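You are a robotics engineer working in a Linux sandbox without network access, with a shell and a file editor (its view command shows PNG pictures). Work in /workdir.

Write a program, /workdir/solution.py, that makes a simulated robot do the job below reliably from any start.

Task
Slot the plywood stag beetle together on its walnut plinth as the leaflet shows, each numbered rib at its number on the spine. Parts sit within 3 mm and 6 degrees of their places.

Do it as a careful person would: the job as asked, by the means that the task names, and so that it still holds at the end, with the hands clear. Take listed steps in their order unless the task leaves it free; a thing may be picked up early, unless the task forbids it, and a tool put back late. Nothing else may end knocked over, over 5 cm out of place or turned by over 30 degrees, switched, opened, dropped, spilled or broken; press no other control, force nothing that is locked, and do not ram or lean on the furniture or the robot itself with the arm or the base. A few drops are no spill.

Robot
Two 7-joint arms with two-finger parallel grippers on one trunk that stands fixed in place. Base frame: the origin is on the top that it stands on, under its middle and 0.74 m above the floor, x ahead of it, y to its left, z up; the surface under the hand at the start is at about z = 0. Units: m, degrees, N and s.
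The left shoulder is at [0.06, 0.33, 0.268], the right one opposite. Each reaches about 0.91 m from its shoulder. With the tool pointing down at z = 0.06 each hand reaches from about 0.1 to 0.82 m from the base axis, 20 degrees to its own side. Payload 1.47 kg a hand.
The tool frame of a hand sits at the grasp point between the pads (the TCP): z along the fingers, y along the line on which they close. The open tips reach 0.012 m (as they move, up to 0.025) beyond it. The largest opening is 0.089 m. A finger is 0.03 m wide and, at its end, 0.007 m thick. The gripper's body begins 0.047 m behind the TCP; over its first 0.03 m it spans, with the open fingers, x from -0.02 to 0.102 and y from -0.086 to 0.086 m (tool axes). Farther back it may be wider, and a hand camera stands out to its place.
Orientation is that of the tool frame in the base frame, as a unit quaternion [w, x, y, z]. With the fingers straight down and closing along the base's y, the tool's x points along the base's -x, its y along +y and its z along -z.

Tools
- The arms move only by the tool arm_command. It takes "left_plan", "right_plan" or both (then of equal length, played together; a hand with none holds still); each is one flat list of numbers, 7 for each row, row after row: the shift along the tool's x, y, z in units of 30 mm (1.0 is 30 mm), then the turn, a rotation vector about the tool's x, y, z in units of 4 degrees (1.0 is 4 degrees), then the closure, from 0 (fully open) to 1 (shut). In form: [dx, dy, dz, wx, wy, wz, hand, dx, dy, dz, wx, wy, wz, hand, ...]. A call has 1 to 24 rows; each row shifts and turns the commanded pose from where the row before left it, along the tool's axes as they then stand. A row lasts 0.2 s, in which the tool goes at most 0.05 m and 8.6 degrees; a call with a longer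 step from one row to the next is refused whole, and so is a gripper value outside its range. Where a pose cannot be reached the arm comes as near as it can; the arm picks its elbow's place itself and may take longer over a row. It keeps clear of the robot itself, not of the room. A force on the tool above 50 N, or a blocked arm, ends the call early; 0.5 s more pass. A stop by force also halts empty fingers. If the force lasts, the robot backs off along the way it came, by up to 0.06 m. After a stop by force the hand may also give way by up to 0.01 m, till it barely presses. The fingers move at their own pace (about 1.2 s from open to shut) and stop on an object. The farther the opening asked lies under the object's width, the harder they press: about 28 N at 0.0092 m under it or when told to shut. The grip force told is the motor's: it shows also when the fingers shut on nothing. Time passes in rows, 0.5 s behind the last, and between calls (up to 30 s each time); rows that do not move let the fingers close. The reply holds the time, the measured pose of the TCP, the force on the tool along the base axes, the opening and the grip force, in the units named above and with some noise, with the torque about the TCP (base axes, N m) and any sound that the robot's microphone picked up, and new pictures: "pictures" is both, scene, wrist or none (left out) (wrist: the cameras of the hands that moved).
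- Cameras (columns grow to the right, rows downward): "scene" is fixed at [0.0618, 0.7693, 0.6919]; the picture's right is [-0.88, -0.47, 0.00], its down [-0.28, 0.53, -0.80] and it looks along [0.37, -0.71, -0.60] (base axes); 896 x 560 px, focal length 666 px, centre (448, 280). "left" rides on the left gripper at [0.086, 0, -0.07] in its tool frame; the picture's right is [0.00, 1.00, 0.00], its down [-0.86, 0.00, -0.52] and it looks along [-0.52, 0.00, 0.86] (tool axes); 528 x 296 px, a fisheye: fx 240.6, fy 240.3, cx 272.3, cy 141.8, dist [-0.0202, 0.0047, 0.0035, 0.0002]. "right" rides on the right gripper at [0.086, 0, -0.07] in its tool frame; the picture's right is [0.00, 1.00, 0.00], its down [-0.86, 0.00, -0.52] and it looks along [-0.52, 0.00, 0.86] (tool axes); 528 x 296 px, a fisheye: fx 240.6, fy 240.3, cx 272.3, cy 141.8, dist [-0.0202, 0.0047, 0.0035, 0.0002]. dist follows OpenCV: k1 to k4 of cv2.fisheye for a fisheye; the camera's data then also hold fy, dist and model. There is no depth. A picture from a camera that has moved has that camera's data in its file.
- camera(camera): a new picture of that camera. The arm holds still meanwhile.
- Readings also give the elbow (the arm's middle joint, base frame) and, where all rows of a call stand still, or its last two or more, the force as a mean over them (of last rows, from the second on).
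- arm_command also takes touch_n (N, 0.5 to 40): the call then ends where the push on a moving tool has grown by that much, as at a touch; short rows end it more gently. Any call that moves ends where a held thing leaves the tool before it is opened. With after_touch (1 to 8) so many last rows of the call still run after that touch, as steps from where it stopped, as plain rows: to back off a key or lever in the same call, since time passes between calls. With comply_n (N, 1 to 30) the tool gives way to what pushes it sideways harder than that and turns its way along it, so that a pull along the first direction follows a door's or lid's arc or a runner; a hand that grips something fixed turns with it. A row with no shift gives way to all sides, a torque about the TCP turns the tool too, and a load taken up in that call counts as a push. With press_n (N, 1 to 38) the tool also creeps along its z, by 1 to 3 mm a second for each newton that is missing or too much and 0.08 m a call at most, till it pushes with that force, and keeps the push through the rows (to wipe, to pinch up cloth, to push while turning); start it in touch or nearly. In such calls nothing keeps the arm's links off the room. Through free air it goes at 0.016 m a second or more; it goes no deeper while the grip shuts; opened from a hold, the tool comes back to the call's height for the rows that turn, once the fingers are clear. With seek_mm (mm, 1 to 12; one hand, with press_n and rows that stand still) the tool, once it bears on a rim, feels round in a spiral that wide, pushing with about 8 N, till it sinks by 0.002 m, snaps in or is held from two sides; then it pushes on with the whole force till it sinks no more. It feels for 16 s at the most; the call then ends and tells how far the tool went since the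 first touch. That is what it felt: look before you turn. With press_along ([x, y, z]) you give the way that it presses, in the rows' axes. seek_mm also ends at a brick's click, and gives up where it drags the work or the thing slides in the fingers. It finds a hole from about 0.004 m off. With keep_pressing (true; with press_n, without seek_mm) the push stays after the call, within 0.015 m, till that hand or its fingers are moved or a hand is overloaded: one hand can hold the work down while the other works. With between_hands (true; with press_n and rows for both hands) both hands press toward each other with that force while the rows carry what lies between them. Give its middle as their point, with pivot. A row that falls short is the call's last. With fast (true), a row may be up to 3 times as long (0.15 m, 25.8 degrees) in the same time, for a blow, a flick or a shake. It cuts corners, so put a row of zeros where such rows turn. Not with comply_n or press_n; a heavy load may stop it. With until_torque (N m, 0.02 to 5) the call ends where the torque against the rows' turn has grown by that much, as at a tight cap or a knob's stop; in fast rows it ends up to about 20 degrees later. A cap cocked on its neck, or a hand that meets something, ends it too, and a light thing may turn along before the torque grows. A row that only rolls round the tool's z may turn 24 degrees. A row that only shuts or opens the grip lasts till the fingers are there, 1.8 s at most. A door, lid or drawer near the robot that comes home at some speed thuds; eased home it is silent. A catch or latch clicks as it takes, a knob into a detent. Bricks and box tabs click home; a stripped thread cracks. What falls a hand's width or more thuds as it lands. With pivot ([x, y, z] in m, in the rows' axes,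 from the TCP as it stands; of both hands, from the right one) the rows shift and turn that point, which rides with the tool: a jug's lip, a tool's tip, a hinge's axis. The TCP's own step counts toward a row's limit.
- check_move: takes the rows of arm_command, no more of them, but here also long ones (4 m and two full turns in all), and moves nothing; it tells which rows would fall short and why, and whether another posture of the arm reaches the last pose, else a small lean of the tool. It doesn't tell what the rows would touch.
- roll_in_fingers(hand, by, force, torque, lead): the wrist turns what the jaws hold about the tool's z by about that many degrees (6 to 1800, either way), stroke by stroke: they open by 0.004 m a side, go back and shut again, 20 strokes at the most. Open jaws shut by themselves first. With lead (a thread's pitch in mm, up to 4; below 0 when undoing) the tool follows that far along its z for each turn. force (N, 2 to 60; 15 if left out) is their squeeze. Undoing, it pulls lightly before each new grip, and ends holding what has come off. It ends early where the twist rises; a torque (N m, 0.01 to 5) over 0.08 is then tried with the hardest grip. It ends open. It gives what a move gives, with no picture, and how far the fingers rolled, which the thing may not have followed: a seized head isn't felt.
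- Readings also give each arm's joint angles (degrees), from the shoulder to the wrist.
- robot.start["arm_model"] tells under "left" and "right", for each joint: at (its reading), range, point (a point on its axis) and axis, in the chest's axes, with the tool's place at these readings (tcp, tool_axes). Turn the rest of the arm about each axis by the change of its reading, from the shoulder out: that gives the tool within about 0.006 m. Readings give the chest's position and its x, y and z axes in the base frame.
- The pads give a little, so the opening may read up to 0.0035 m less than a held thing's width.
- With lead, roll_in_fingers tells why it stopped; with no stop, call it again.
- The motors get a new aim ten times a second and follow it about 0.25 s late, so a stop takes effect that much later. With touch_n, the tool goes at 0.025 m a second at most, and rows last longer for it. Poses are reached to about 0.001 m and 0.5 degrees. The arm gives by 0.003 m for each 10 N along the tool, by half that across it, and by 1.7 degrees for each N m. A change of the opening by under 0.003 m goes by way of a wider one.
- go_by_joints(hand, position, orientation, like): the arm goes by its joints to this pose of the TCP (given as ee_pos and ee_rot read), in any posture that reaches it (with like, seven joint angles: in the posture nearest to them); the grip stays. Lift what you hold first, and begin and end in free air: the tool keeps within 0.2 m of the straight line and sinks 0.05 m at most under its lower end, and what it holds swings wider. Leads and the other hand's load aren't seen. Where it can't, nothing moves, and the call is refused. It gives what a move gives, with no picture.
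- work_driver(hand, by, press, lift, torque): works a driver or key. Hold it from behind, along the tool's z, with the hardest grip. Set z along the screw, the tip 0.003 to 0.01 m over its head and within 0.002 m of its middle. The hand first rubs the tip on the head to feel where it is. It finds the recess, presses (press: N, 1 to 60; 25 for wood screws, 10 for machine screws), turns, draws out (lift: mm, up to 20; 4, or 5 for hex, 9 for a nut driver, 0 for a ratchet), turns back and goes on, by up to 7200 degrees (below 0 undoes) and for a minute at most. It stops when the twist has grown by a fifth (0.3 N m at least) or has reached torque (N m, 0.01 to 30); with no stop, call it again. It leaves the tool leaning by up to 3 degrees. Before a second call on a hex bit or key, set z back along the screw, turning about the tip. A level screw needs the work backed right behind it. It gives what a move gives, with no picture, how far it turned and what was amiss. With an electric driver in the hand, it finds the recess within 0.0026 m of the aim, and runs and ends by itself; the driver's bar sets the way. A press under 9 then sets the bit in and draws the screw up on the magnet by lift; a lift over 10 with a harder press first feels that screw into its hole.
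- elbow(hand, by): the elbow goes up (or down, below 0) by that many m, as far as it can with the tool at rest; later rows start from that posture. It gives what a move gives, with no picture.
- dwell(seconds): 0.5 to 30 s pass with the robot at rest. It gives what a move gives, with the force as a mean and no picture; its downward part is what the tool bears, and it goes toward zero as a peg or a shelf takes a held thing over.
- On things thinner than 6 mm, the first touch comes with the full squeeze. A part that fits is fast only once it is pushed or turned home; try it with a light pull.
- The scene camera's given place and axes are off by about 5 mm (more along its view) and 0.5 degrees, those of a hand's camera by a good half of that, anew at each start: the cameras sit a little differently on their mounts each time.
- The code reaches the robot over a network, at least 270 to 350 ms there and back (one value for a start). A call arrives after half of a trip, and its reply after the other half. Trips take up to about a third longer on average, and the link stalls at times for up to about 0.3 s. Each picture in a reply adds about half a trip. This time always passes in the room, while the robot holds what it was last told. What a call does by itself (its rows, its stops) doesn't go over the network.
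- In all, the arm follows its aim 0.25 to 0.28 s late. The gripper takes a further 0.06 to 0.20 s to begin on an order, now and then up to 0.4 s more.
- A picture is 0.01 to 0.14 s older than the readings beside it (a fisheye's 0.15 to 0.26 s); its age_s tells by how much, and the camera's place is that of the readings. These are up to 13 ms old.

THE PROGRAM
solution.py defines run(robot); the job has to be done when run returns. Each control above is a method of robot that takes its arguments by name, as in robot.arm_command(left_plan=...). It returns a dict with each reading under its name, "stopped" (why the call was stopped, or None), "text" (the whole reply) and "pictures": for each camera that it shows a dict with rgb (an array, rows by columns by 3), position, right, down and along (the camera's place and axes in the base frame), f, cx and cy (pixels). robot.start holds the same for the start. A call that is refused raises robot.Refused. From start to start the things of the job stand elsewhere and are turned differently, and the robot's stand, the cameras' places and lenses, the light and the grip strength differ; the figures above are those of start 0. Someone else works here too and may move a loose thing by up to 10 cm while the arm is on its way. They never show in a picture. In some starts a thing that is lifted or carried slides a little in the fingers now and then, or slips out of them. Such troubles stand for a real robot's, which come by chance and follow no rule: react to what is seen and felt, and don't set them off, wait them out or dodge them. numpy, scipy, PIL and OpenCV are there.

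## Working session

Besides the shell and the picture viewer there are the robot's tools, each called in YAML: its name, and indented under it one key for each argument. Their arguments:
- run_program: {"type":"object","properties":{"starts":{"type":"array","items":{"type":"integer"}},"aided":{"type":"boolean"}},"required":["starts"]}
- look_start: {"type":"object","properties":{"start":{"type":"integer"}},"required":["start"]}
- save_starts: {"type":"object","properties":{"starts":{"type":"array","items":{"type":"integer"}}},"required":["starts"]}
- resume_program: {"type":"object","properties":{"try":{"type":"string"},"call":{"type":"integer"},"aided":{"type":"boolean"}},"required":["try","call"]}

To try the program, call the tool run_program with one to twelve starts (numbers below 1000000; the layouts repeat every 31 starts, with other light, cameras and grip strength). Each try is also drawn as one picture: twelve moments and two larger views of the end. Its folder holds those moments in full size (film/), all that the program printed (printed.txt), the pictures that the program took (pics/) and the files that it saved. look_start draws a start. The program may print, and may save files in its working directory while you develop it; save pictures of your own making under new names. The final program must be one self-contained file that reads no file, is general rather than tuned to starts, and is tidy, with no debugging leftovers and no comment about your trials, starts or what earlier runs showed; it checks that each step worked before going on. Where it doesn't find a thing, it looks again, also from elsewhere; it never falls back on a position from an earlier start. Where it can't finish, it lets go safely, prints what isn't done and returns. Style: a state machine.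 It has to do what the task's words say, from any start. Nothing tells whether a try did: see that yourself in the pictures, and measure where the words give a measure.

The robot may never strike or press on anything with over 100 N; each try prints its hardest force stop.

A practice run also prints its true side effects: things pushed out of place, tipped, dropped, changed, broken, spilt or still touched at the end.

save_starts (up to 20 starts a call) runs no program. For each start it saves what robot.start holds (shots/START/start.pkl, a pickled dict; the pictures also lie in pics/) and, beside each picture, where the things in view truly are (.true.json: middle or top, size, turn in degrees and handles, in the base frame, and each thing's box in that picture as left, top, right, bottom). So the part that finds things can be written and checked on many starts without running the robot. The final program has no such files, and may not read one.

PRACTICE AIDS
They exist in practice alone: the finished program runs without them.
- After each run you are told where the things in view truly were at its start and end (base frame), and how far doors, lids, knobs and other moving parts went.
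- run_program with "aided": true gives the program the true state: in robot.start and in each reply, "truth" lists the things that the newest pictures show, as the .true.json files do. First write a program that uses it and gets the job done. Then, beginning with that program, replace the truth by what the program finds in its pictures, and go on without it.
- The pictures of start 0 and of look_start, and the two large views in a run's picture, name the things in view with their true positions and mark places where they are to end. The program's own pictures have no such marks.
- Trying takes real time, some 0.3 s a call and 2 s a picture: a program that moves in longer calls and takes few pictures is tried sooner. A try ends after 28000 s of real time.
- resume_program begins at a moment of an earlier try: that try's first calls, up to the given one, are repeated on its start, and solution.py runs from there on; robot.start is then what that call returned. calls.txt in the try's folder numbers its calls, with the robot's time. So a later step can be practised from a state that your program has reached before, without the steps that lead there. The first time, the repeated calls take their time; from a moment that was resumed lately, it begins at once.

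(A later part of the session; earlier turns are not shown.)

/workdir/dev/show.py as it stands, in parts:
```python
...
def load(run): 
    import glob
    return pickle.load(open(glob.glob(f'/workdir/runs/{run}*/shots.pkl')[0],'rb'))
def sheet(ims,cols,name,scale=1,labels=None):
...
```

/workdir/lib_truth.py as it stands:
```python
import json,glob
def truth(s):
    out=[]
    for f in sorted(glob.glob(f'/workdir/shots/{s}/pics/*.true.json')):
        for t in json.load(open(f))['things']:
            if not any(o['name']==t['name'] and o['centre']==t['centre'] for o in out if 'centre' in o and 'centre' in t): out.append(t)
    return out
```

View /workdir/start0/pics/000_scene.png

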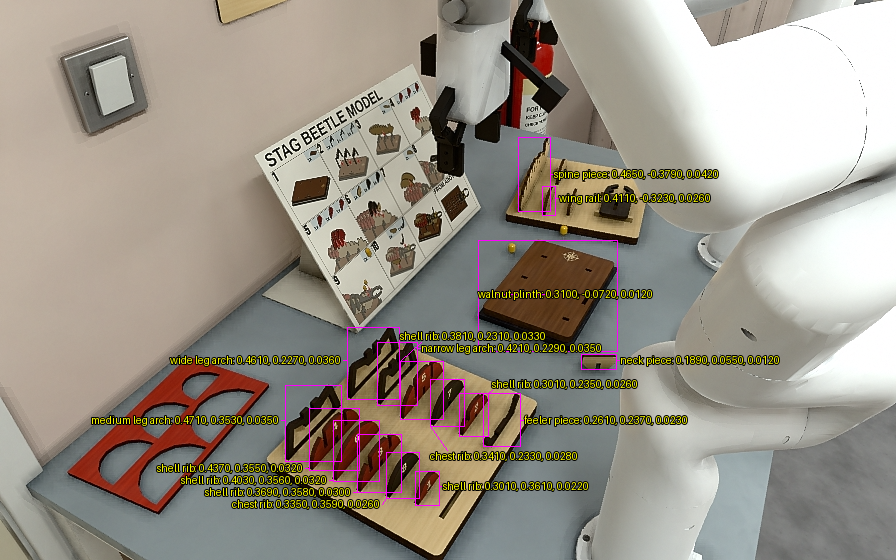

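```bash
cd /workdir && cat dev/e5.py && ls runs/009_start0 runs/009_start0/pics | head -40 && cat runs/009_start0/printed.txt | head -120
```

```text
def run(robot):
    x=X(robot); t0=time.time()
    np.set_printoptions(suppress=True,linewidth=200)
    log={}
    try:
      for h,o,RL,OL,parts in (('left','right',-92.743,np.array([0.36601,0.29486,0]),[('wide',63,98,65,18),('medium',-63,102,65,18),('narrow',63,58,65,18),('rib1',-63,-68,38,12),('rib2',63,-62,46,12),('rib3',-63,0,53,12),('rib4',-63,68,57,12),('rib5',63,18,59,12),('rib6',-63,34,57,12),('rib7',63,-22,50,12),('rib8',-63,-34,46,12),('feeler',63,-102,26,6.5)]),
        ('right','left',-81,np.array([0.465,-0.379,0])+Rz(-81)@[-0.0015,-0.1,0],[('rail',-62,55,46,12),('rail2',62,55,46,12),('plate',-62,10,38,10),('spine',1.5,100,72,16),('head',-55,-75,30,8)])):
        sg=1 if h=='left' else -1
        x.grip(h,0.8); x.grip(o,0)
        go(x,h,[0.36,0.3*sg,0.25],tool_R(90*sg))
        goloook(x,o,[0.36,0.10*sg,0.195],0.165,90*sg,-59)
        for n,px,py,top,deep in parts:
            p=OL+Rz(RL)@np.array([px,py,top-deep+25])/1000;R=tool_R(RL+180 if h=='left' else RL)
            op=0.15 if n=='head' else 0.8
            if n=='head': x.grip(h,op); p[2]-=0.003
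            go(x,h,[p[0],p[1],0.2],R)
            x.move(h,p+[0,0,0.02],hold=0); x.move(h,p,step=0.004,hold=0)
            e0=x.err(h)
            x.grip(h,1); x.cmd(h,[[0]*6+[1]]*3)
            print(n,*e0,*x.err(h),x.r[h+'_mean force'],x.r[h+'_grip_width'],x.r[h+'_gripper_force'])
            log[n]=x.pose(h); p=log[n][0]
            x.shot(h,n+' grasp')
            x.move(h,p+[0,0,0.02],step=0.005,hold=0); x.move(h,[p[0],p[1],0.235],hold=0)
            Rs=tool_R(180)
            go(x,h,[0.36,0.2*sg,0.235],Rs)
            for dx in((0,-0.06,0.06) if n=='spine' else (0,)):
                x.move(h,[0.36+dx,0.10*sg,0.235],Rs); x.shot(o,n+' a%g'%dx)
            x.shot(h,n+' own')
            x.move(h,[0.36,0.2*sg,0.235],hold=0)
            go(x,h,[p[0],p[1],0.2],R)
            x.move(h,p+[0,0,0.025],hold=0);x.move(h,p+[0,0,0.0145],step=0.003,hold=0); e0=x.err(h);t=x.r['time']
            x.cmd(h,[[0]*6+[1]]*3,press_n=8,seek_mm=3)
            print('  back',*e0,np.round((x.pose(h)[0]-p)*1000,1),x.r[h+'_force'],round(x.r['time']-t,1),[l for l in x.r['text'].split('\n') if not l.startswith(('left_','right_','chest','time'))])
            x.aim[h]=(x.pose(h)[0],R)
            x.grip(h,op); x.move(h,[p[0],p[1],0.2],hold=0)
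    finally:
        x.save(); pickle.dump(log,open('log.pkl','wb')); print(time.time()-t0)
runs/009_start0:
calls.txt
film
film.png
log.pkl
pics
printed.txt
shots.pkl
solution.py

runs/009_start0/pics:
000_left.json
000_left.png
000_right.json
000_right.png
000_scene.json
000_scene.png
012_left.json
012_left.png
018_right.json
018_right.png
020_left.json
020_left.png
037_left.json
037_left.png
044_right.json
044_right.png
045_left.json
045_left.png
062_left.json
062_left.png
068_right.json
068_right.png
069_left.json
069_left.png
085_left.json
085_left.png
091_right.json
091_right.png
092_left.json
go 2.1 [  6. -35.  -0. 144.  -0.  70. -84.] [ 1. -0. -1.  0. -0. -0.  0.] [-0.3  0.1  0.3] [-0.08 -0.08 -0.08] None
go 4.2 [  17.   12.    3.  132.  -95.  -53. -137.] [ 1. -0. -1.  0.  1. -0. -0.] [ 0.1  0.4 -0.3] [ 0.08 -0.13 -0.26] None
go 1.6 [ 17.  -9.  -3. 131.  -0.  57. -78.] [-0.  0.  0. -0.  0.  0. -0.] [ 0.3 -0.1  0.1] [-0.08  0.08 -0.01] None
wide [-1.3 -0.2  1.2] [ 0.    0.16 -0.01] [-0.9 -0.4  1.4] [-0.16  0.   -0.01] [0.52, -0.23, -0.01] 0.006 27.2
go 3.0 [ 22. -28.   1. 142.   0.  66.  23.] [-1.  0.  1.  0.  0. -0. -0.] [-0.1 -0.7 -0.5] [ 0.11 -0.11 -0.34] None
go 3.0 [ 16.  -9.  -2. 131.  -0.  57. -78.] [ 2. -0. -2. -0. -0. -0.  0.] [ 0.6  0.1 -0.2] [ 0.08 -0.08 -0.01] None
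miss left [0.0014 0.0003 0.0041] 0.26 [18.3, 0.9, -3.8, 138.8, -0.1, 40.2, -78.3]
  back [0.2 0.8 0.4] [ 0.08 -0.08 -0.01] [ 2.5  1.9 -1.7] [-3.1, -6.1, 9.3] 18.2 ["left joints allow a turn about the tool's z of: [90.0, -260.0]", 'the left tool went since the first touch: [0.0012, 0.0012, -0.0011]']
miss left [ 0.0005  0.0064 -0.004 ] 0.28 [16.5, -8.8, -2.8, 132.0, -0.6, 56.8, -78.9]
go 2.2 [ -4.  -9.   0. 132.   0.  57. -96.] [ 2.  0. -1. -0. -0.  0.  0.] [ 0.1 -1.4  0.5] [ 0.08  0.08 -0.26] None
medium [0.3 1.3 0. ] [ 0.09  0.24 -0.26] [ 0.3  1.  -0.1] [ 0.24 -0.09 -0.17] [2.38, 1.01, 1.61] 0.0061 27.6
go 3.4 [ 22. -28.   1. 142.   0.  66.  23.] [-1.  0.  1.  0.  1.  0. -1.] [-0.5  0.1 -0.1] [-0.23  0.23  0.  ] None
go 3.3 [ -3.  -9.  -0. 132.  -0.  57. -96.] [ 2. -0. -2.  0. -0. -0.  0.] [ 0.1  0.3 -0.2] [-0.17 -0.16  0.15] None
STOPPED stopped in row 3 (left hand): it sank and bears again, or is held from two sides; the commanded pose is now the measured one
  back [-0.5 -0.4  0.7] [-0.17 -0.16  0.31] [-0.4 -0.3 -0.1] [-1.1, 0.6, 1.3] 4.1 ["left joints allow a turn about the tool's z of: [80.0, -270.0]", 'the left tool went since the first touch: [-0.0008, 0.0002, -0.0097]', 'stopped in row 3 (left hand): it sank and bears again, or is held from two sides; the commanded pose is now the measured one']
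go 2.2 [ 16. -16.  -0. 139.  -0.  58. -77.] [-0.  0.  0. -0. -0.  0. -0.] [0.5 0.5 0. ] [ 0.16 -0.   -0.17] None
narrow [ 0.7  0.4 -1.3] [ 0.16 -0.   -0.17] [ 0.2  0.5 -1.4] [ 0.24  0.08 -0.17] [-1.94, -0.41, 0.11] 0.006 27.7
miss left [-0.0039  0.001  -0.0019] 0.24 [15.8, -19.1, -0.1, 135.4, -0.2, 63.8, -77.2]
go 3.0 [ 22. -28.   1. 142.   0.  66.  23.] [-1. -0.  1.  0.  0. -0. -0.] [ 0.2 -0.5  0. ] [-0.   -0.23 -0.23] None
go 2.9 [ 16. -16.  -1. 139.  -0.  58. -77.] [ 1.  0. -0. -0. -0. -0.  0.] [ 0.1 -0.3 -0.5] [ 0.16 -0.   -0.01] None
  back [-0.6 -0.3 -1.2] [ 0.16 -0.    0.15] [ 1.4  1.6 -1. ] [-5.3, -0.9, 10.9] 18.3 ["left joints allow a turn about the tool's z of: [90.0, -250.0]", 'the left tool went since the first touch: [0.0013, 0.002, -0.0009]']
go 2.4 [  -7.  -47.   -0.  160.   -0.   68. -100.] [-1. -0.  1.  0.  1. -0. -1.] [-0.3 -0.3 -0.3] [ 0.08 -0.08 -0.26] None
rib1 [ 0.8 -1.6  0.4] [ 0.16 -0.   -0.26] [ 0.8 -1.6  0.4] [ 0.08 -0.08 -0.26] [-0.08, -0.19, -0.2] 0.0061 27.4
go 3.4 [ 22. -28.   1. 142.   0.  66.  23.] [-1. -0.  1.  0.  1. -0. -0.] [ 0.3  0.1 -0.2] [-0.11 -0.11  0.11] None
go 3.4 [  -7.  -47.    0.  159.    0.   67. -100.] [-1.  0.  0.  0.  0. -0. -0.] [ 0.2  0.4 -0.6] [-0.16  0.   -0.01] None
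  back [-0.5  0.6  0.9] [ 0.    0.   -0.01] [ 1.3  0.8 -1.1] [-5.8, 3.2, 8.9] 18.4 ["left joints allow a turn about the tool's z of: [120.0, -240.0]", 'the left tool went since the first touch: [0.0015, 0.0001, -0.0006]']
go 1.5 [ 22. -43.  -0. 157.  -0.  65. -71.] [ 1.  0. -0.  0. -0.  0.  1.] [-0.5 -0.7 -0.3] [ 0.32 -0.01  0.07] None
rib2 [-0.3  0.3 -1.9] [ 0.16 -0.   -0.01] [ 0.1  0.  -1.4] [-0.   -0.16 -0.01] [2.6, -0.3, -0.01] 0.0062 27.4
go 2.8 [ 22. -28.   1. 142.   0.  66.  23.] [-1.  0.  1. -0.  1.  0. -1.] [ 0.4  0.  -0.3] [ 0.    0.23 -0.23] None
go 2.9 [ 22. -43.  -0. 157.  -0.  65. -71.] [ 1. -0. -1.  0. -0. -0.  0.] [-0.5  0.2 -0.9] [ 0.    0.   -0.01] None
  back [-1.3  0.9  0.6] [ 0.    0.   -0.01] [ 2.2 -0.5 -1.1] [-3.9, 3.4, 8.3] 18.4 ["left joints allow a turn about the tool's z of: [150.0, -280.0]", 'the left tool went since the first touch: [0.002, -0.0012, -0.0007]']
go 1.8 [ -5. -30.   0. 150.   0.  61. -98.] [ 1.  0. -2. -0. -1.  0.  0.] [0.1 0.5 0.4] [-0.08  0.24 -0.17] None
rib3 [-0.7 -0.8 -0.2] [ 0.    0.16 -0.17] [ 0.3 -0.8  0.3] [-0.   -0.16 -0.17] [2.5, -0.16, 0.23] 0.0059 28.3
go 3.4 [ 22. -28.   1. 142.   0.  66.  23.] [-1. -0.  1.  0.  0. -0. -1.] [-0.3  0.1 -0.2] [ 0.11 -0.11 -0.34] None
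go 3.4 [ -6. -30.   1. 150.   0.  61. -98.] [-1.  0.  1. -0.  0.  0. -0.] [ 0.2 -0.4 -0.3] [ 0.24  0.08 -0.01] None
  back [ 0.2 -0.9 -0.2] [ 0.08  0.08 -0.01] [ 2.1  1.6 -1.5] [-4.5, -2.5, 10.8] 18.4 ["left joints allow a turn about the tool's z of: [80.0, -320.0]", 'the left tool went since the first touch: [0.0011, 0.0019, -0.001]']
miss left [ 0.0026  0.0002 -0.0061] 0.36 [-4.2, -29.2, -0.6, 150.0, -0.5, 59.1, -97.4]
go 2.1 [ -2. -16.  -2. 138.  -1.  58. -96.] [-1. -0.  1.  0.  0.  0. -1.] [-1.1  0.7  0.5] [ 0.16 -0.   -0.17] None
rib4 [1.2 0.3 0.9] [ 0.16 -0.   -0.17] [1.2 0.2 1. ] [ 0.16 -0.   -0.17] [0.07, -0.15, 0.1] 0.0061 27.2
go 3.3 [ 22. -28.   1. 142.   0.  66.  23.] [-1.  0.  1. -0.  1. -0. -0.] [ 0.6 -0.1  0.4] [-0.11  0.    0.11] None
go 3.3 [ -2. -16.  -2. 138.  -1.  58. -96.] [ 1. -0. -1.  0. -1. -0.  1.] [ 0.4 -0.3  0.1] [ 0.4  -0.25 -0.01] None
  back [-0.5 -0.3 -0.3] [0.09 0.24 0.15] [ 1.8  1.5 -1.1] [-3.3, -1.7, 8.2] 18.2 ["left joints allow a turn about the tool's z of: [70.0, -270.0]", 'the left tool went since the first touch: [0.0013, 0.0017, -0.0012]']
go 1.5 [ 16. -25.   1. 145.   0.  59. -76.] [ 0.  0. -0. -0. -0.  0.  0.] [-0.2 -0.5  0.6] [ 0.16 -0.   -0.01] None
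rib5 [ 1.  -0.5  0.5] [ 0.09  0.24 -0.01] [ 1.1 -0.5  0.6] [ 0.08  0.08 -0.01] [0.5, 0.06, 0.21] 0.0059 28.0
go 3.0 [ 22. -28.   1. 142.   0.  66.  23.] [-1.  0.  1.  0.  0. -0. -0.] [0.2 0.1 0.1] [ 0.11 -0.11 -0.11] None
go 2.9 [ 16. -24.   1. 145.   0.  59. -76.] [ 0.  0. -0. -0. -0.  0.  0.] [ 0.  -0.2  0.1] [0.   0.   0.15] None
  back [ 0.  -1.   0.5] [0.   0.   0.15] [ 2.6  1.4 -1.2] [-3.9, 4.2, 11.8] 18.3 ["left joints allow a turn about the tool's z of: [100.0, -260.0]", 'the left tool went since the first touch: [0.0016, 0.0024, -0.0011]']
go 1.5 [ -4. -23.  -0. 144.  -0.  59. -97.] [ 1.  0. -1. -0. -0.  0.  0.] [0.9 0.6 0.3] [-0.16  0.    0.31] None
rib6 [ 0.  -0.4  0.3] [ 0.16 -0.    0.15] [ 0.1 -0.1  0.6] [-0.01 -0.32 -0.01] [2.7, -0.71, -0.07] 0.0062 27.1
go 3.3 [ 22. -28.   1. 142.   0.  66.  23.] [-1. -0.  1.  0.  0.  0. -1.] [-0.5  0.1  0.3] [ 0.    0.   -0.34] None
miss left [ 0.0027  0.0005 -0.0035] 0.23 [20.6, -27.7, 2.3, 142.5, 1.2, 65.2, 22.3]
go 3.4 [ -4. -23.  -0. 144.  -0.  59. -97.] [ 1. -0. -1.  0. -0.  0.  1.] [-0.2 -0.5  0.3] [0.   0.   0.15] None
STOPPED stopped in row 3 (left hand): it sank and bears again, or is held from two sides; the commanded pose is now the measured one
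  back [ 1.  -0.4 -1. ] [0.   0.   0.15] [-1.2  3.3  3.9] [-0.6, 0.0, 1.3] 6.4 ["left joints allow a turn about the tool's z of: [70.0, -280.0]", 'the left tool went since the first touch: [-0.003, 0.0038, -0.0057]', 'stopped in row 3 (left hand): it sank and bears again, or is held from two sides; the commanded pose is now the measured one']
miss left [-0.0054  0.0042 -0.0004] 2.22 [-2.3, -24.1, -3.8, 145.3, 0.8, 58.4, -98.7]
go 1.5 [ 18. -33.   1. 152.   0.  62. -74.] [ 1. -0. -0.  0. -0. -0.  0.] [ 0.3 -0.4 -0.2] [ 0.08 -0.24 -0.01] None
rib7 [ 1.6  0.5 -1.1] [-0.08 -0.08 -0.01] [ 1.4  0.4 -1. ] [-0.08  0.08  0.15] [-1.42, 0.12, -0.11] 0.0061 27.5
go 2.9 [ 22. -28.   1. 142.   0.  66.  23.] [-1.  0.  1. -0.  0.  0. -0.] [ 0.3 -1.2 -0.1] [ 0.    0.11 -0.34] None
go 2.9 [ 19. -33.   0. 152.   0.  61. -74.] [ 0.  0. -1. -0. -0.  0.  0.] [0.4 0.5 0.5] [-0.08  0.08 -0.01] None
  back [-1.1 -0.1  0.7] [-0.08  0.08  0.15] [ 0.8 -3.4 -1.1] [2.1, 5.1, 5.0] 18.2 ["left joints allow a turn about the tool's z of: [110.0, -290.0]", 'the left tool went since the first touch: [0.0012, -0.0031, -0.0006]']
miss left [-0.0036  0.0027 -0.001 ] 0.59 [19.7, -34.4, -0.9, 152.7, -0.8, 61.3, -73.1]
go 2.4 [ -6. -38.   0. 155.   0.  63. -99.] [ 0. -0. -0. -0. -0.  0.  0.] [-0.1 -0.6  0.3] [ 0.16 -0.   -0.01] None
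rib8 [ 0.5 -0.   0.3] [ 0.    0.   -0.01] [ 0.9 -0.   0.6] [-0.   -0.16  0.15] [1.95, -0.03, 0.52] 0.0061 26.9
miss left [-0.0003  0.0041 -0.0033] 0.01 [-6.0, -39.5, -0.8, 150.3, -0.6, 69.3, -99.1]
go 3.5 [ 22. -28.   1. 142.   0.  66.  23.] [-1.  0.  0. -0.  0.  0. -1.] [0.  0.4 0.2] [ 0.    0.23 -0.23] None
miss left [-0.0021  0.0027  0.0023] 0.32 [25.7, -19.0, 10.6, 134.3, 3.7, 64.4, 33.9]
go 3.4 [ -6. -38.   0. 155.   0.  63. -99.] [ 0.  0. -0. -0. -0.  0.  0.] [0.4 0.2 0.2] [ 0.    0.   -0.01] None
STOPPED stopped in row 3 (left hand): it sank and bears again, or is held from two sides; the commanded pose is now the measured one
  back [ 1.5  1.4 -0.5] [ 0.    0.   -0.01] [-0.4  1.4 -0.2] [-0.9, -0.2, 0.5] 3.3 ["left joints allow a turn about the tool's z of: [120.0, -310.0]", 'the left tool went since the first touch: [-0.0016, 0.0003, -0.0095]', 'stopped in row 3 (left hand): it sank and bears again, or is held from two sides; the commanded pose is now the measured one']
go 1.7 [ 25. -53.   0. 162.   0.  71. -68.] [ 0.  0. -0. -0. -0. -0.  0.] [ 0.4 -0.1 -0.4] [0.   0.   0.15] None
feeler [ 1.  -1.3  0. ] [0.   0.   0.15] [ 1.  -1.2 -0.2] [-0.08 -0.08  0.31] [1.24, -0.11, 0.14] 0.006 28.0
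go 2.8 [ 22. -28.   1. 142.   0.  66.  23.] [-1. -0.  1.  0.  1. -0. -0.] [0.  0.6 0.2] [-0.11 -0.23  0.11] None
miss left [ 0.0004  0.0006 -0.0041] 0.16 [25.1, -18.1, 11.2, 134.5, 3.9, 63.2, 34.0]
go 2.8 [ 25. -53.   0. 162.   0.  71. -68.] [-0. -0.  1.  0.  0. -0. -0.] [ 0.1 -0.6 -0.1] [-0.08 -0.08 -0.17] None
STOPPED stopped in row 3 (left hand): it sank and bears again, or is held from two sides; the commanded pose is now the measured one
  back [ 0.4  0.1 -0.2] [-0.08 -0.08 -0.01] [ 0.1  0.9 -0.6] [-0.2, 0.4, 1.1] 3.1 ["left joints allow a turn about the tool's z of: [150.0, -150.0]", 'the left tool went since the first touch: [-0.0006, 0.001, -0.0089]', 'stopped in row 3 (left hand): it sank and bears again, or is held from two sides; the commanded pose is now the measured one']
miss left [-0.0038  0.0029  0.0018] 0.66 [24.6, -55.0, 0.0, 162.8, 0.2, 71.6, -67.8]
go 3.7 [  6. -35.  -0. 144.  -0.  70. -84.] [ 1. -0. -1.  0. -0. -0.  0.] [ 0.  -0.4 -0.4] [-0.16 -0.    0.16] None
go 3.4 [  17.   12.    3.  132.  -95.  -53. -137.] [ 1.  0. -1. -0.  0. -0. -0.] [ 0.6 -0.5 -0.2] [-0.04 -0.19 -0.17] None
go 1.4 [  1. -21.   0. 143.   0.  58. -98.] [ 1.  0. -1. -0. -0.  0.  0.] [ 0.1 -0.4  0.1] [ 0.07  0.09 -0.08] None
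rail [-0.7  2.7  0.2] [ 0.01 -0.16 -0.24] [-0.5  2.6  0.4] [ 0.01 -0.16 -0.24] [0.16, -0.01, 0.01] 0.0062 27.8
go 3.4 [ 22. -28.   1. 142.   0.  66.  23.] [-1.  0.  1.  0.  1. -0. -1.] [0.2 0.4 0.3] [ 0.11 -0.    0.23] None
miss right [-0.0023  0.0012  0.0042] 0.26 [25.5, -18.7, 11.1, 133.6, 4.0, 64.7, 34.1]
go 3.3 [  3. -21.  -1. 143.  -1.  58. -97.] [ 1.  0. -1.  0. -1. -0.  1.] [ 0.1 -0.7 -0.3] [ 0.16  0.01 -0.33] None
STOPPED stopped in row 3 (right hand): it sank and bears again, or is held from two sides; the commanded pose is now the measured one
  back [ 0.   0.  -0.6] [ 0.16  0.01 -0.33] [-0.5 -0.5  0.2] [0.2, 0.4, 1.1] 3.4 ["right joints allow a turn about the tool's z of: [270.0, -80.0]", 'the right tool went since the first touch: [-0.0013, -0.0004, -0.0091]', 'stopped in row 3 (right hand): it sank and bears again, or is held from two sides; the commanded pose is now the measured one']
miss right [-0.0042 -0.0015 -0.0001] 0.33 [4.8, -22.5, -3.3, 143.9, -1.4, 58.4, -96.4]
go 2.2 [ -16.  -14.   -2.  136.   -0.   58. -116.] [ 1.  0. -1.  0. -0. -0.  0.] [ 0.5  0.6 -0.4] [ 0.09 -0.07 -0.08] None
rail2 [1.2 0.3 0.8] [ 0.09 -0.07 -0.24] [0.8 0.3 0.6] [ 0.07  0.09 -0.24] [-1.98, -0.5, -0.01] 0.0061 27.7
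go 3.7 [ 22. -28.   1. 142.   0.  66.  23.] [-1. -0.  1.  0.  1.  0. -1.] [-0.7  0.3  0.4] [ 0.23 -0.    0.23] None
go 3.7 [ -16.  -14.   -1.  136.   -0.   58. -116.] [ 1. -0. -1.  0. -0. -0.  0.] [ 0.5  0.  -0.3] [-0.22 -0.26  0.24] None
STOPPED stopped in row 3 (right hand): it sank and bears again, or is held from two sides; the commanded pose is now the measured one
  back [ 0.9 -0.2  0.6] [-0.22 -0.26  0.08] [-0.2  0.8  0. ] [-0.6, 0.4, 0.9] 3.7 ["right joints allow a turn about the tool's z of: [290.0, -60.0]", 'the right tool went since the first touch: [-0.0011, 0.0003, -0.0093]', 'stopped in row 3 (right hand): it sank and bears again, or is held from two sides; the commanded pose is now the measured one']
go 1.4 [  0. -31.  -0. 150.  -0.  61. -99.] [-0. -0.  1.  0.  0. -0.  0.] [0.  0.6 0.3] [-0.22 -0.26 -0.08] None
plate [0.1 1.1 0.2] [ 0.09 -0.07 -0.08] [0.  1.1 0.1] [ 0.09 -0.07 -0.08] [-0.05, 0.23, 0.03] 0.0058 27.1
go 3.4 [ 22. -28.   1. 142.   0.  66.  23.] [-1.  0.  1. -0.  0.  0. -0.] [ 0.1  0.1 -0.1] [0.   0.11 0.  ] None
go 3.4 [ -0. -31.   0. 150.   0.  61. -99.] [-0. -0.  0.  0.  0. -0.  0.] [ 0.1  0.3 -0.4] [ 0.01 -0.16  0.01] None
STOPPED stopped in row 3 (right hand): it sank and bears again, or is held from two sides; the commanded pose is now the measured one
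  back [ 0.2 -0.6  0.1] [ 0.01 -0.16 -0.08] [-0.1 -0.5 -0.2] [1.0, 0.8, 0.6] 3.5 ["right joints allow a turn about the tool's z of: [320.0, -80.0]", 'the right tool went since the first touch: [-0.0012, 0.0001, -0.0093]', 'stopped in row 3 (right hand): it sank and bears again, or is held from two sides; the commanded pose is now the measured one']
go 2.2 [  -8.  -10.    1.  132.    0.   57. -106.] [ 1. -0. -1.  0.  0. -0.  0.] [-0.9  0.2 -0.1] [ 0.09 -0.07 -0.08] None
spine [-0.5 -0.4 -0.3] [ 0.09 -0.07 -0.08] [-0.4 -0.3 -0.4] [ 0.09 -0.07 -0.08] [0.02, 0.3, 0.25] 0.0061 27.6
go 3.5 [ 22. -28.   1. 142.   0.  66.  23.] [-1. -0.  1.  0.  0. -0. -0.] [ 0.  -0.4 -0.1] [-0.11 -0.11  0.  ] None
go 3.6 [  -7.  -10.    0.  132.    0.   57. -106.] [ 4.  0. -4.  0. -1. -0.  1.] [-0.2  0.3 -0.3] [ 0.    0.   -0.24] None
  back [ 0.9  0.2 -0.2] [ 0.    0.   -0.24] [ 1.7  2.6 -1.4] [-3.9, -2.5, 11.1] 18.3 ["right joints allow a turn about the tool's z of: [280.0, -70.0]", 'the right tool went since the first touch: [0.0002, 0.0024, -0.0014]']
miss right [-0.0019  0.0001 -0.0041] 0.18 [-3.2, -10.1, -3.6, 133.3, -0.9, 56.7, -105.3]
go 1.9 [  -5.  -52.   -0.  162.   -0.   71. -104.] [ 1. -0. -1.  0. -1.  0.  0.] [-0.5 -0.1  0.4] [ 0.17 -0.15  0.08] None
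head [-0.1  0.8 -0.1] [0.16 0.01 0.01] [0.3 0.9 0. ] [ 0.25 -0.06  0.08] [-0.34, 0.0, 0.14] 0.0539 27.0
go 3.5 [ 22. -28.   1. 142.   0.  66.  23.] [-1. -0.  1.  0.  1. -0. -1.] [0.1 0.3 0.1] [ 0.11 -0.    0.23] None
go 3.5 [  -5.  -52.   -0.  162.   -0.   70. -104.] [ 1.  0. -1. -0. -1.  0.  1.] [0.  0.1 0.1] [0.07 0.09 0.01] None
  back [ 0.1 -0.6 -0.2] [0.07 0.09 0.01] [ 2.4  1.7 -1.1] [-1.4, 1.7, 7.4] 18.3 ["right joints allow a turn about the tool's z of: [180.0, -110.0]", 'the right tool went since the first touch: [0.0012, 0.0023, -0.0008]']
836.9472887516022
```

View /workdir/pics/leaf4.png

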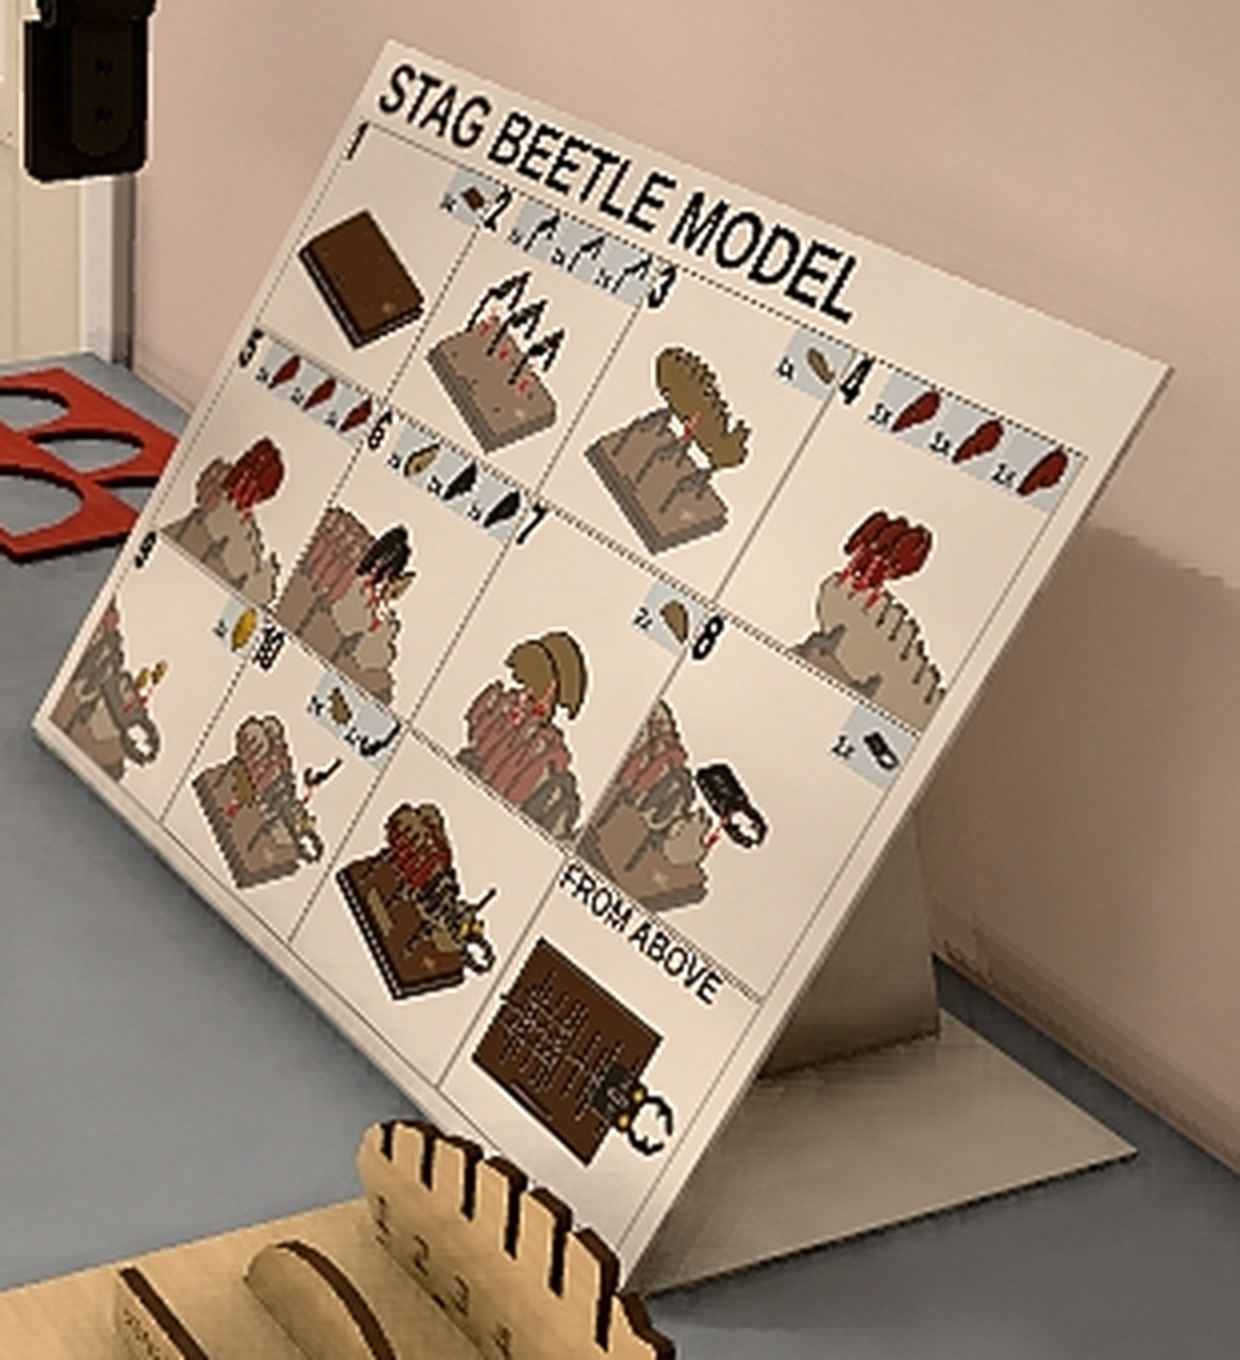

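```bash
cd /workdir && python -c "
import sys; sys.path.insert(0,'dev')
from show import *
S=load('009'); d={p['tag']:p for p in S}
tags=['wide grasp','wide a0','wide own','rib4 grasp','rib4 a0','rib4 own','spine grasp','spine a0','spine own','head grasp','head a0','head own']
sheet([d[t]['rgb'] for t in tags],3,'a',1,tags)
S=load('007'); print([p['tag'] for p in S]); sheet([p['rgb'] for p in S[:15]],3,'b',1,[p['tag'] for p in S])
"
python - <<'E'
import sys; sys.path.insert(0,'/workdir')
from lib_truth import truth
for s in range(31):
    T={t['name']:t for t in truth(s)}
    print(s,*[(n[:6],[round(v*1000) for v in T[n]['centre']],T[n].get('turn',T[n].get('yaw'))) for n in ('walnut plinth','neck piece','spine piece','wide leg arch') if n in T])
print(truth(0)[0])
E
```

```text
['L top', 'feeler', 'arch', 'L obl', 'R top', 'head', 'R top2', 'spine a', 'spine b', 'R obl', 'head side', 'eye', 'hand side', 'hand back open', 'g0', 'g0.3', 'g0.6', 'g0.8', 'g0.93', 'g1', 'closed side']
0 ('walnut', [310, -72, 12], -91.0) ('neck p', [189, 55, 12], 28.0) ('spine ', [465, -379, 42], -81.0) ('wide l', [461, 227, 36], -93.0)
1 ('walnut', [318, 172, 12], -66.0) ('neck p', [602, 431, 12], 167.0) ('spine ', [463, -157, 42], -90.0) ('wide l', [461, 422, 36], -90.0)
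2 ('walnut', [249, 167, 12], -133.0) ('neck p', [170, 579, 12], 49.0) ('spine ', [470, -154, 42], -83.0) ('wide l', [474, 421, 36], -89.0)
3 ('walnut', [279, 205, 12], -157.0) ('neck p', [389, 633, 12], -35.0) ('spine ', [450, -154, 42], -92.0) ('wide l', [466, 418, 36], -93.0)
4 ('walnut', [293, -83, 12], -30.0) ('neck p', [522, 232, 12], -175.0) ('spine ', [474, -451, 42], -89.0) ('wide l', [461, 122, 36], -90.0)
5 ('walnut', [374, -88, 12], 172.0) ('neck p', [211, -110, 12], -55.0) ('spine ', [428, -452, 42], -83.0) ('wide l', [456, 126, 36], -96.0)
6 ('walnut', [204, -91, 12], 159.0) ('neck p', [157, 89, 12], -139.0) ('spine ', [424, -460, 42], -102.0) ('wide l', [467, 148, 36], -86.0)
7 ('walnut', [244, 264, 12], -90.0) ('neck p', [149, 497, 12], 47.0) ('spine ', [368, -113, 42], -91.0) ('wide l', [422, 536, 36], -90.0)
8 ('walnut', [246, 159, 12], -164.0) ('neck p', [532, 439, 12], -11.0) ('spine ', [473, -152, 42], -94.0) ('wide l', [461, 422, 36], -90.0)
9 ('walnut', [270, -86, 12], 156.0) ('neck p', [185, 119, 12], -136.0) ('spine ', [421, -453, 42], -86.0) ('wide l', [461, 122, 36], -90.0)
10 ('walnut', [204, 148, 12], -163.0) ('neck p', [186, 418, 12], -60.0) ('spine ', [463, -157, 42], -90.0) ('wide l', [477, 464, 36], -89.0)
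11 ('walnut', [258, 239, 12], 12.0) ('neck p', [68, 505, 12], -163.0) ('spine ', [382, -112, 42], -91.0) ('wide l', [411, 530, 36], -90.0)
12 ('walnut', [298, 214, 12], 17.0) ('neck p', [304, 369, 12], 16.0) ('spine ', [474, -134, 42], -92.0) ('wide l', [465, 484, 36], -95.0)
13 ('walnut', [339, -101, 12], -155.0) ('neck p', [191, 199, 12], -160.0) ('spine ', [463, -456, 42], -90.0) ('wide l', [466, 176, 36], -90.0)
14 ('walnut', [317, 218, 12], -93.0) ('neck p', [146, 217, 12], 95.0) ('spine ', [447, -151, 42], -91.0) ('wide l', [478, 474, 36], -86.0)
15 ('walnut', [330, 203, 12], -76.0) ('neck p', [532, 510, 12], -105.0) ('spine ', [463, -107, 42], -90.0) ('wide l', [461, 472, 36], -90.0)
16 ('walnut', [197, 175, 12], 89.0) ('neck p', [570, 432, 12], 96.0) ('spine ', [463, -157, 42], -90.0) ('wide l', [461, 422, 36], -90.0)
17 ('walnut', [312, 172, 12], -131.0) ('neck p', [165, 347, 12], 83.0) ('spine ', [431, -168, 42], -95.0) ('wide l', [465, 429, 36], -89.0)
18 ('walnut', [218, 111, 12], -174.0) ('neck p', [522, 692, 12], -127.0) ('spine ', [463, -157, 42], -90.0) ('wide l', [470, 410, 36], -91.0)
19 ('walnut', [271, 195, 12], 77.0) ('neck p', [362, 372, 12], 28.0) ('spine ', [419, -124, 42], -94.0) ('wide l', [461, 472, 36], -90.0)
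20 ('walnut', [313, 195, 12], -90.0) ('neck p', [156, 266, 12], -8.0) ('spine ', [465, -156, 42], -84.0) ('wide l', [471, 418, 36], -92.0)
21 ('walnut', [307, 221, 12], 84.0) ('neck p', [434, 706, 12], -6.0) ('spine ', [475, -94, 42], -88.0) ('wide l', [461, 472, 36], -90.0)
22 ('walnut', [275, 116, 12], 5.0) ('neck p', [537, 393, 12], -70.0) ('spine ', [473, -208, 42], -94.0) ('wide l', [461, 372, 36], -90.0)
23 ('walnut', [234, -63, 12], -169.0) ('neck p', [171, 91, 12], 56.0) ('spine ', [463, -476, 42], -90.0) ('wide l', [462, 119, 36], -90.0)
24 ('walnut', [277, 269, 12], -16.0) ('neck p', [370, 694, 12], 3.0) ('spine ', [379, -151, 42], -105.0) ('wide l', [411, 472, 36], -90.0)
25 ('walnut', [248, 174, 12], -176.0) ('neck p', [228, 390, 12], 38.0) ('spine ', [371, -103, 42], -89.0) ('wide l', [414, 474, 36], -90.0)
26 ('walnut', [224, 182, 12], -96.0) ('neck p', [214, 478, 12], -40.0) ('spine ', [463, -157, 42], -90.0) ('wide l', [470, 416, 36], -93.0)
27 ('walnut', [228, 197, 12], 101.0) ('neck p', [241, 369, 12], -117.0) ('spine ', [377, -116, 42], -92.0) ('wide l', [422, 488, 36], -92.0)
28 ('walnut', [358, 134, 12], 85.0) ('neck p', [594, 463, 12], -150.0) ('spine ', [454, -153, 42], -95.0) ('wide l', [460, 410, 36], -90.0)
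29 ('walnut', [265, 247, 12], 13.0) ('neck p', [582, 479, 12], -116.0) ('spine ', [466, -109, 42], -96.0) ('wide l', [460, 476, 36], -90.0)
30 ('walnut', [221, -76, 12], -20.0) ('neck p', [438, 37, 12], 119.0) ('spine ', [463, -457, 42], -90.0) ('wide l', [471, 183, 36], -89.0)
{'name': 'walnut plinth', 'centre': [0.31, -0.072, 0.012], 'size': [0.228, 0.154, 0.024], 'yaw': -91.0, 'tilt': 0, 'foot_top_z': [0.0, 0.024], 'box': [88, -19, 231, 87]}
```

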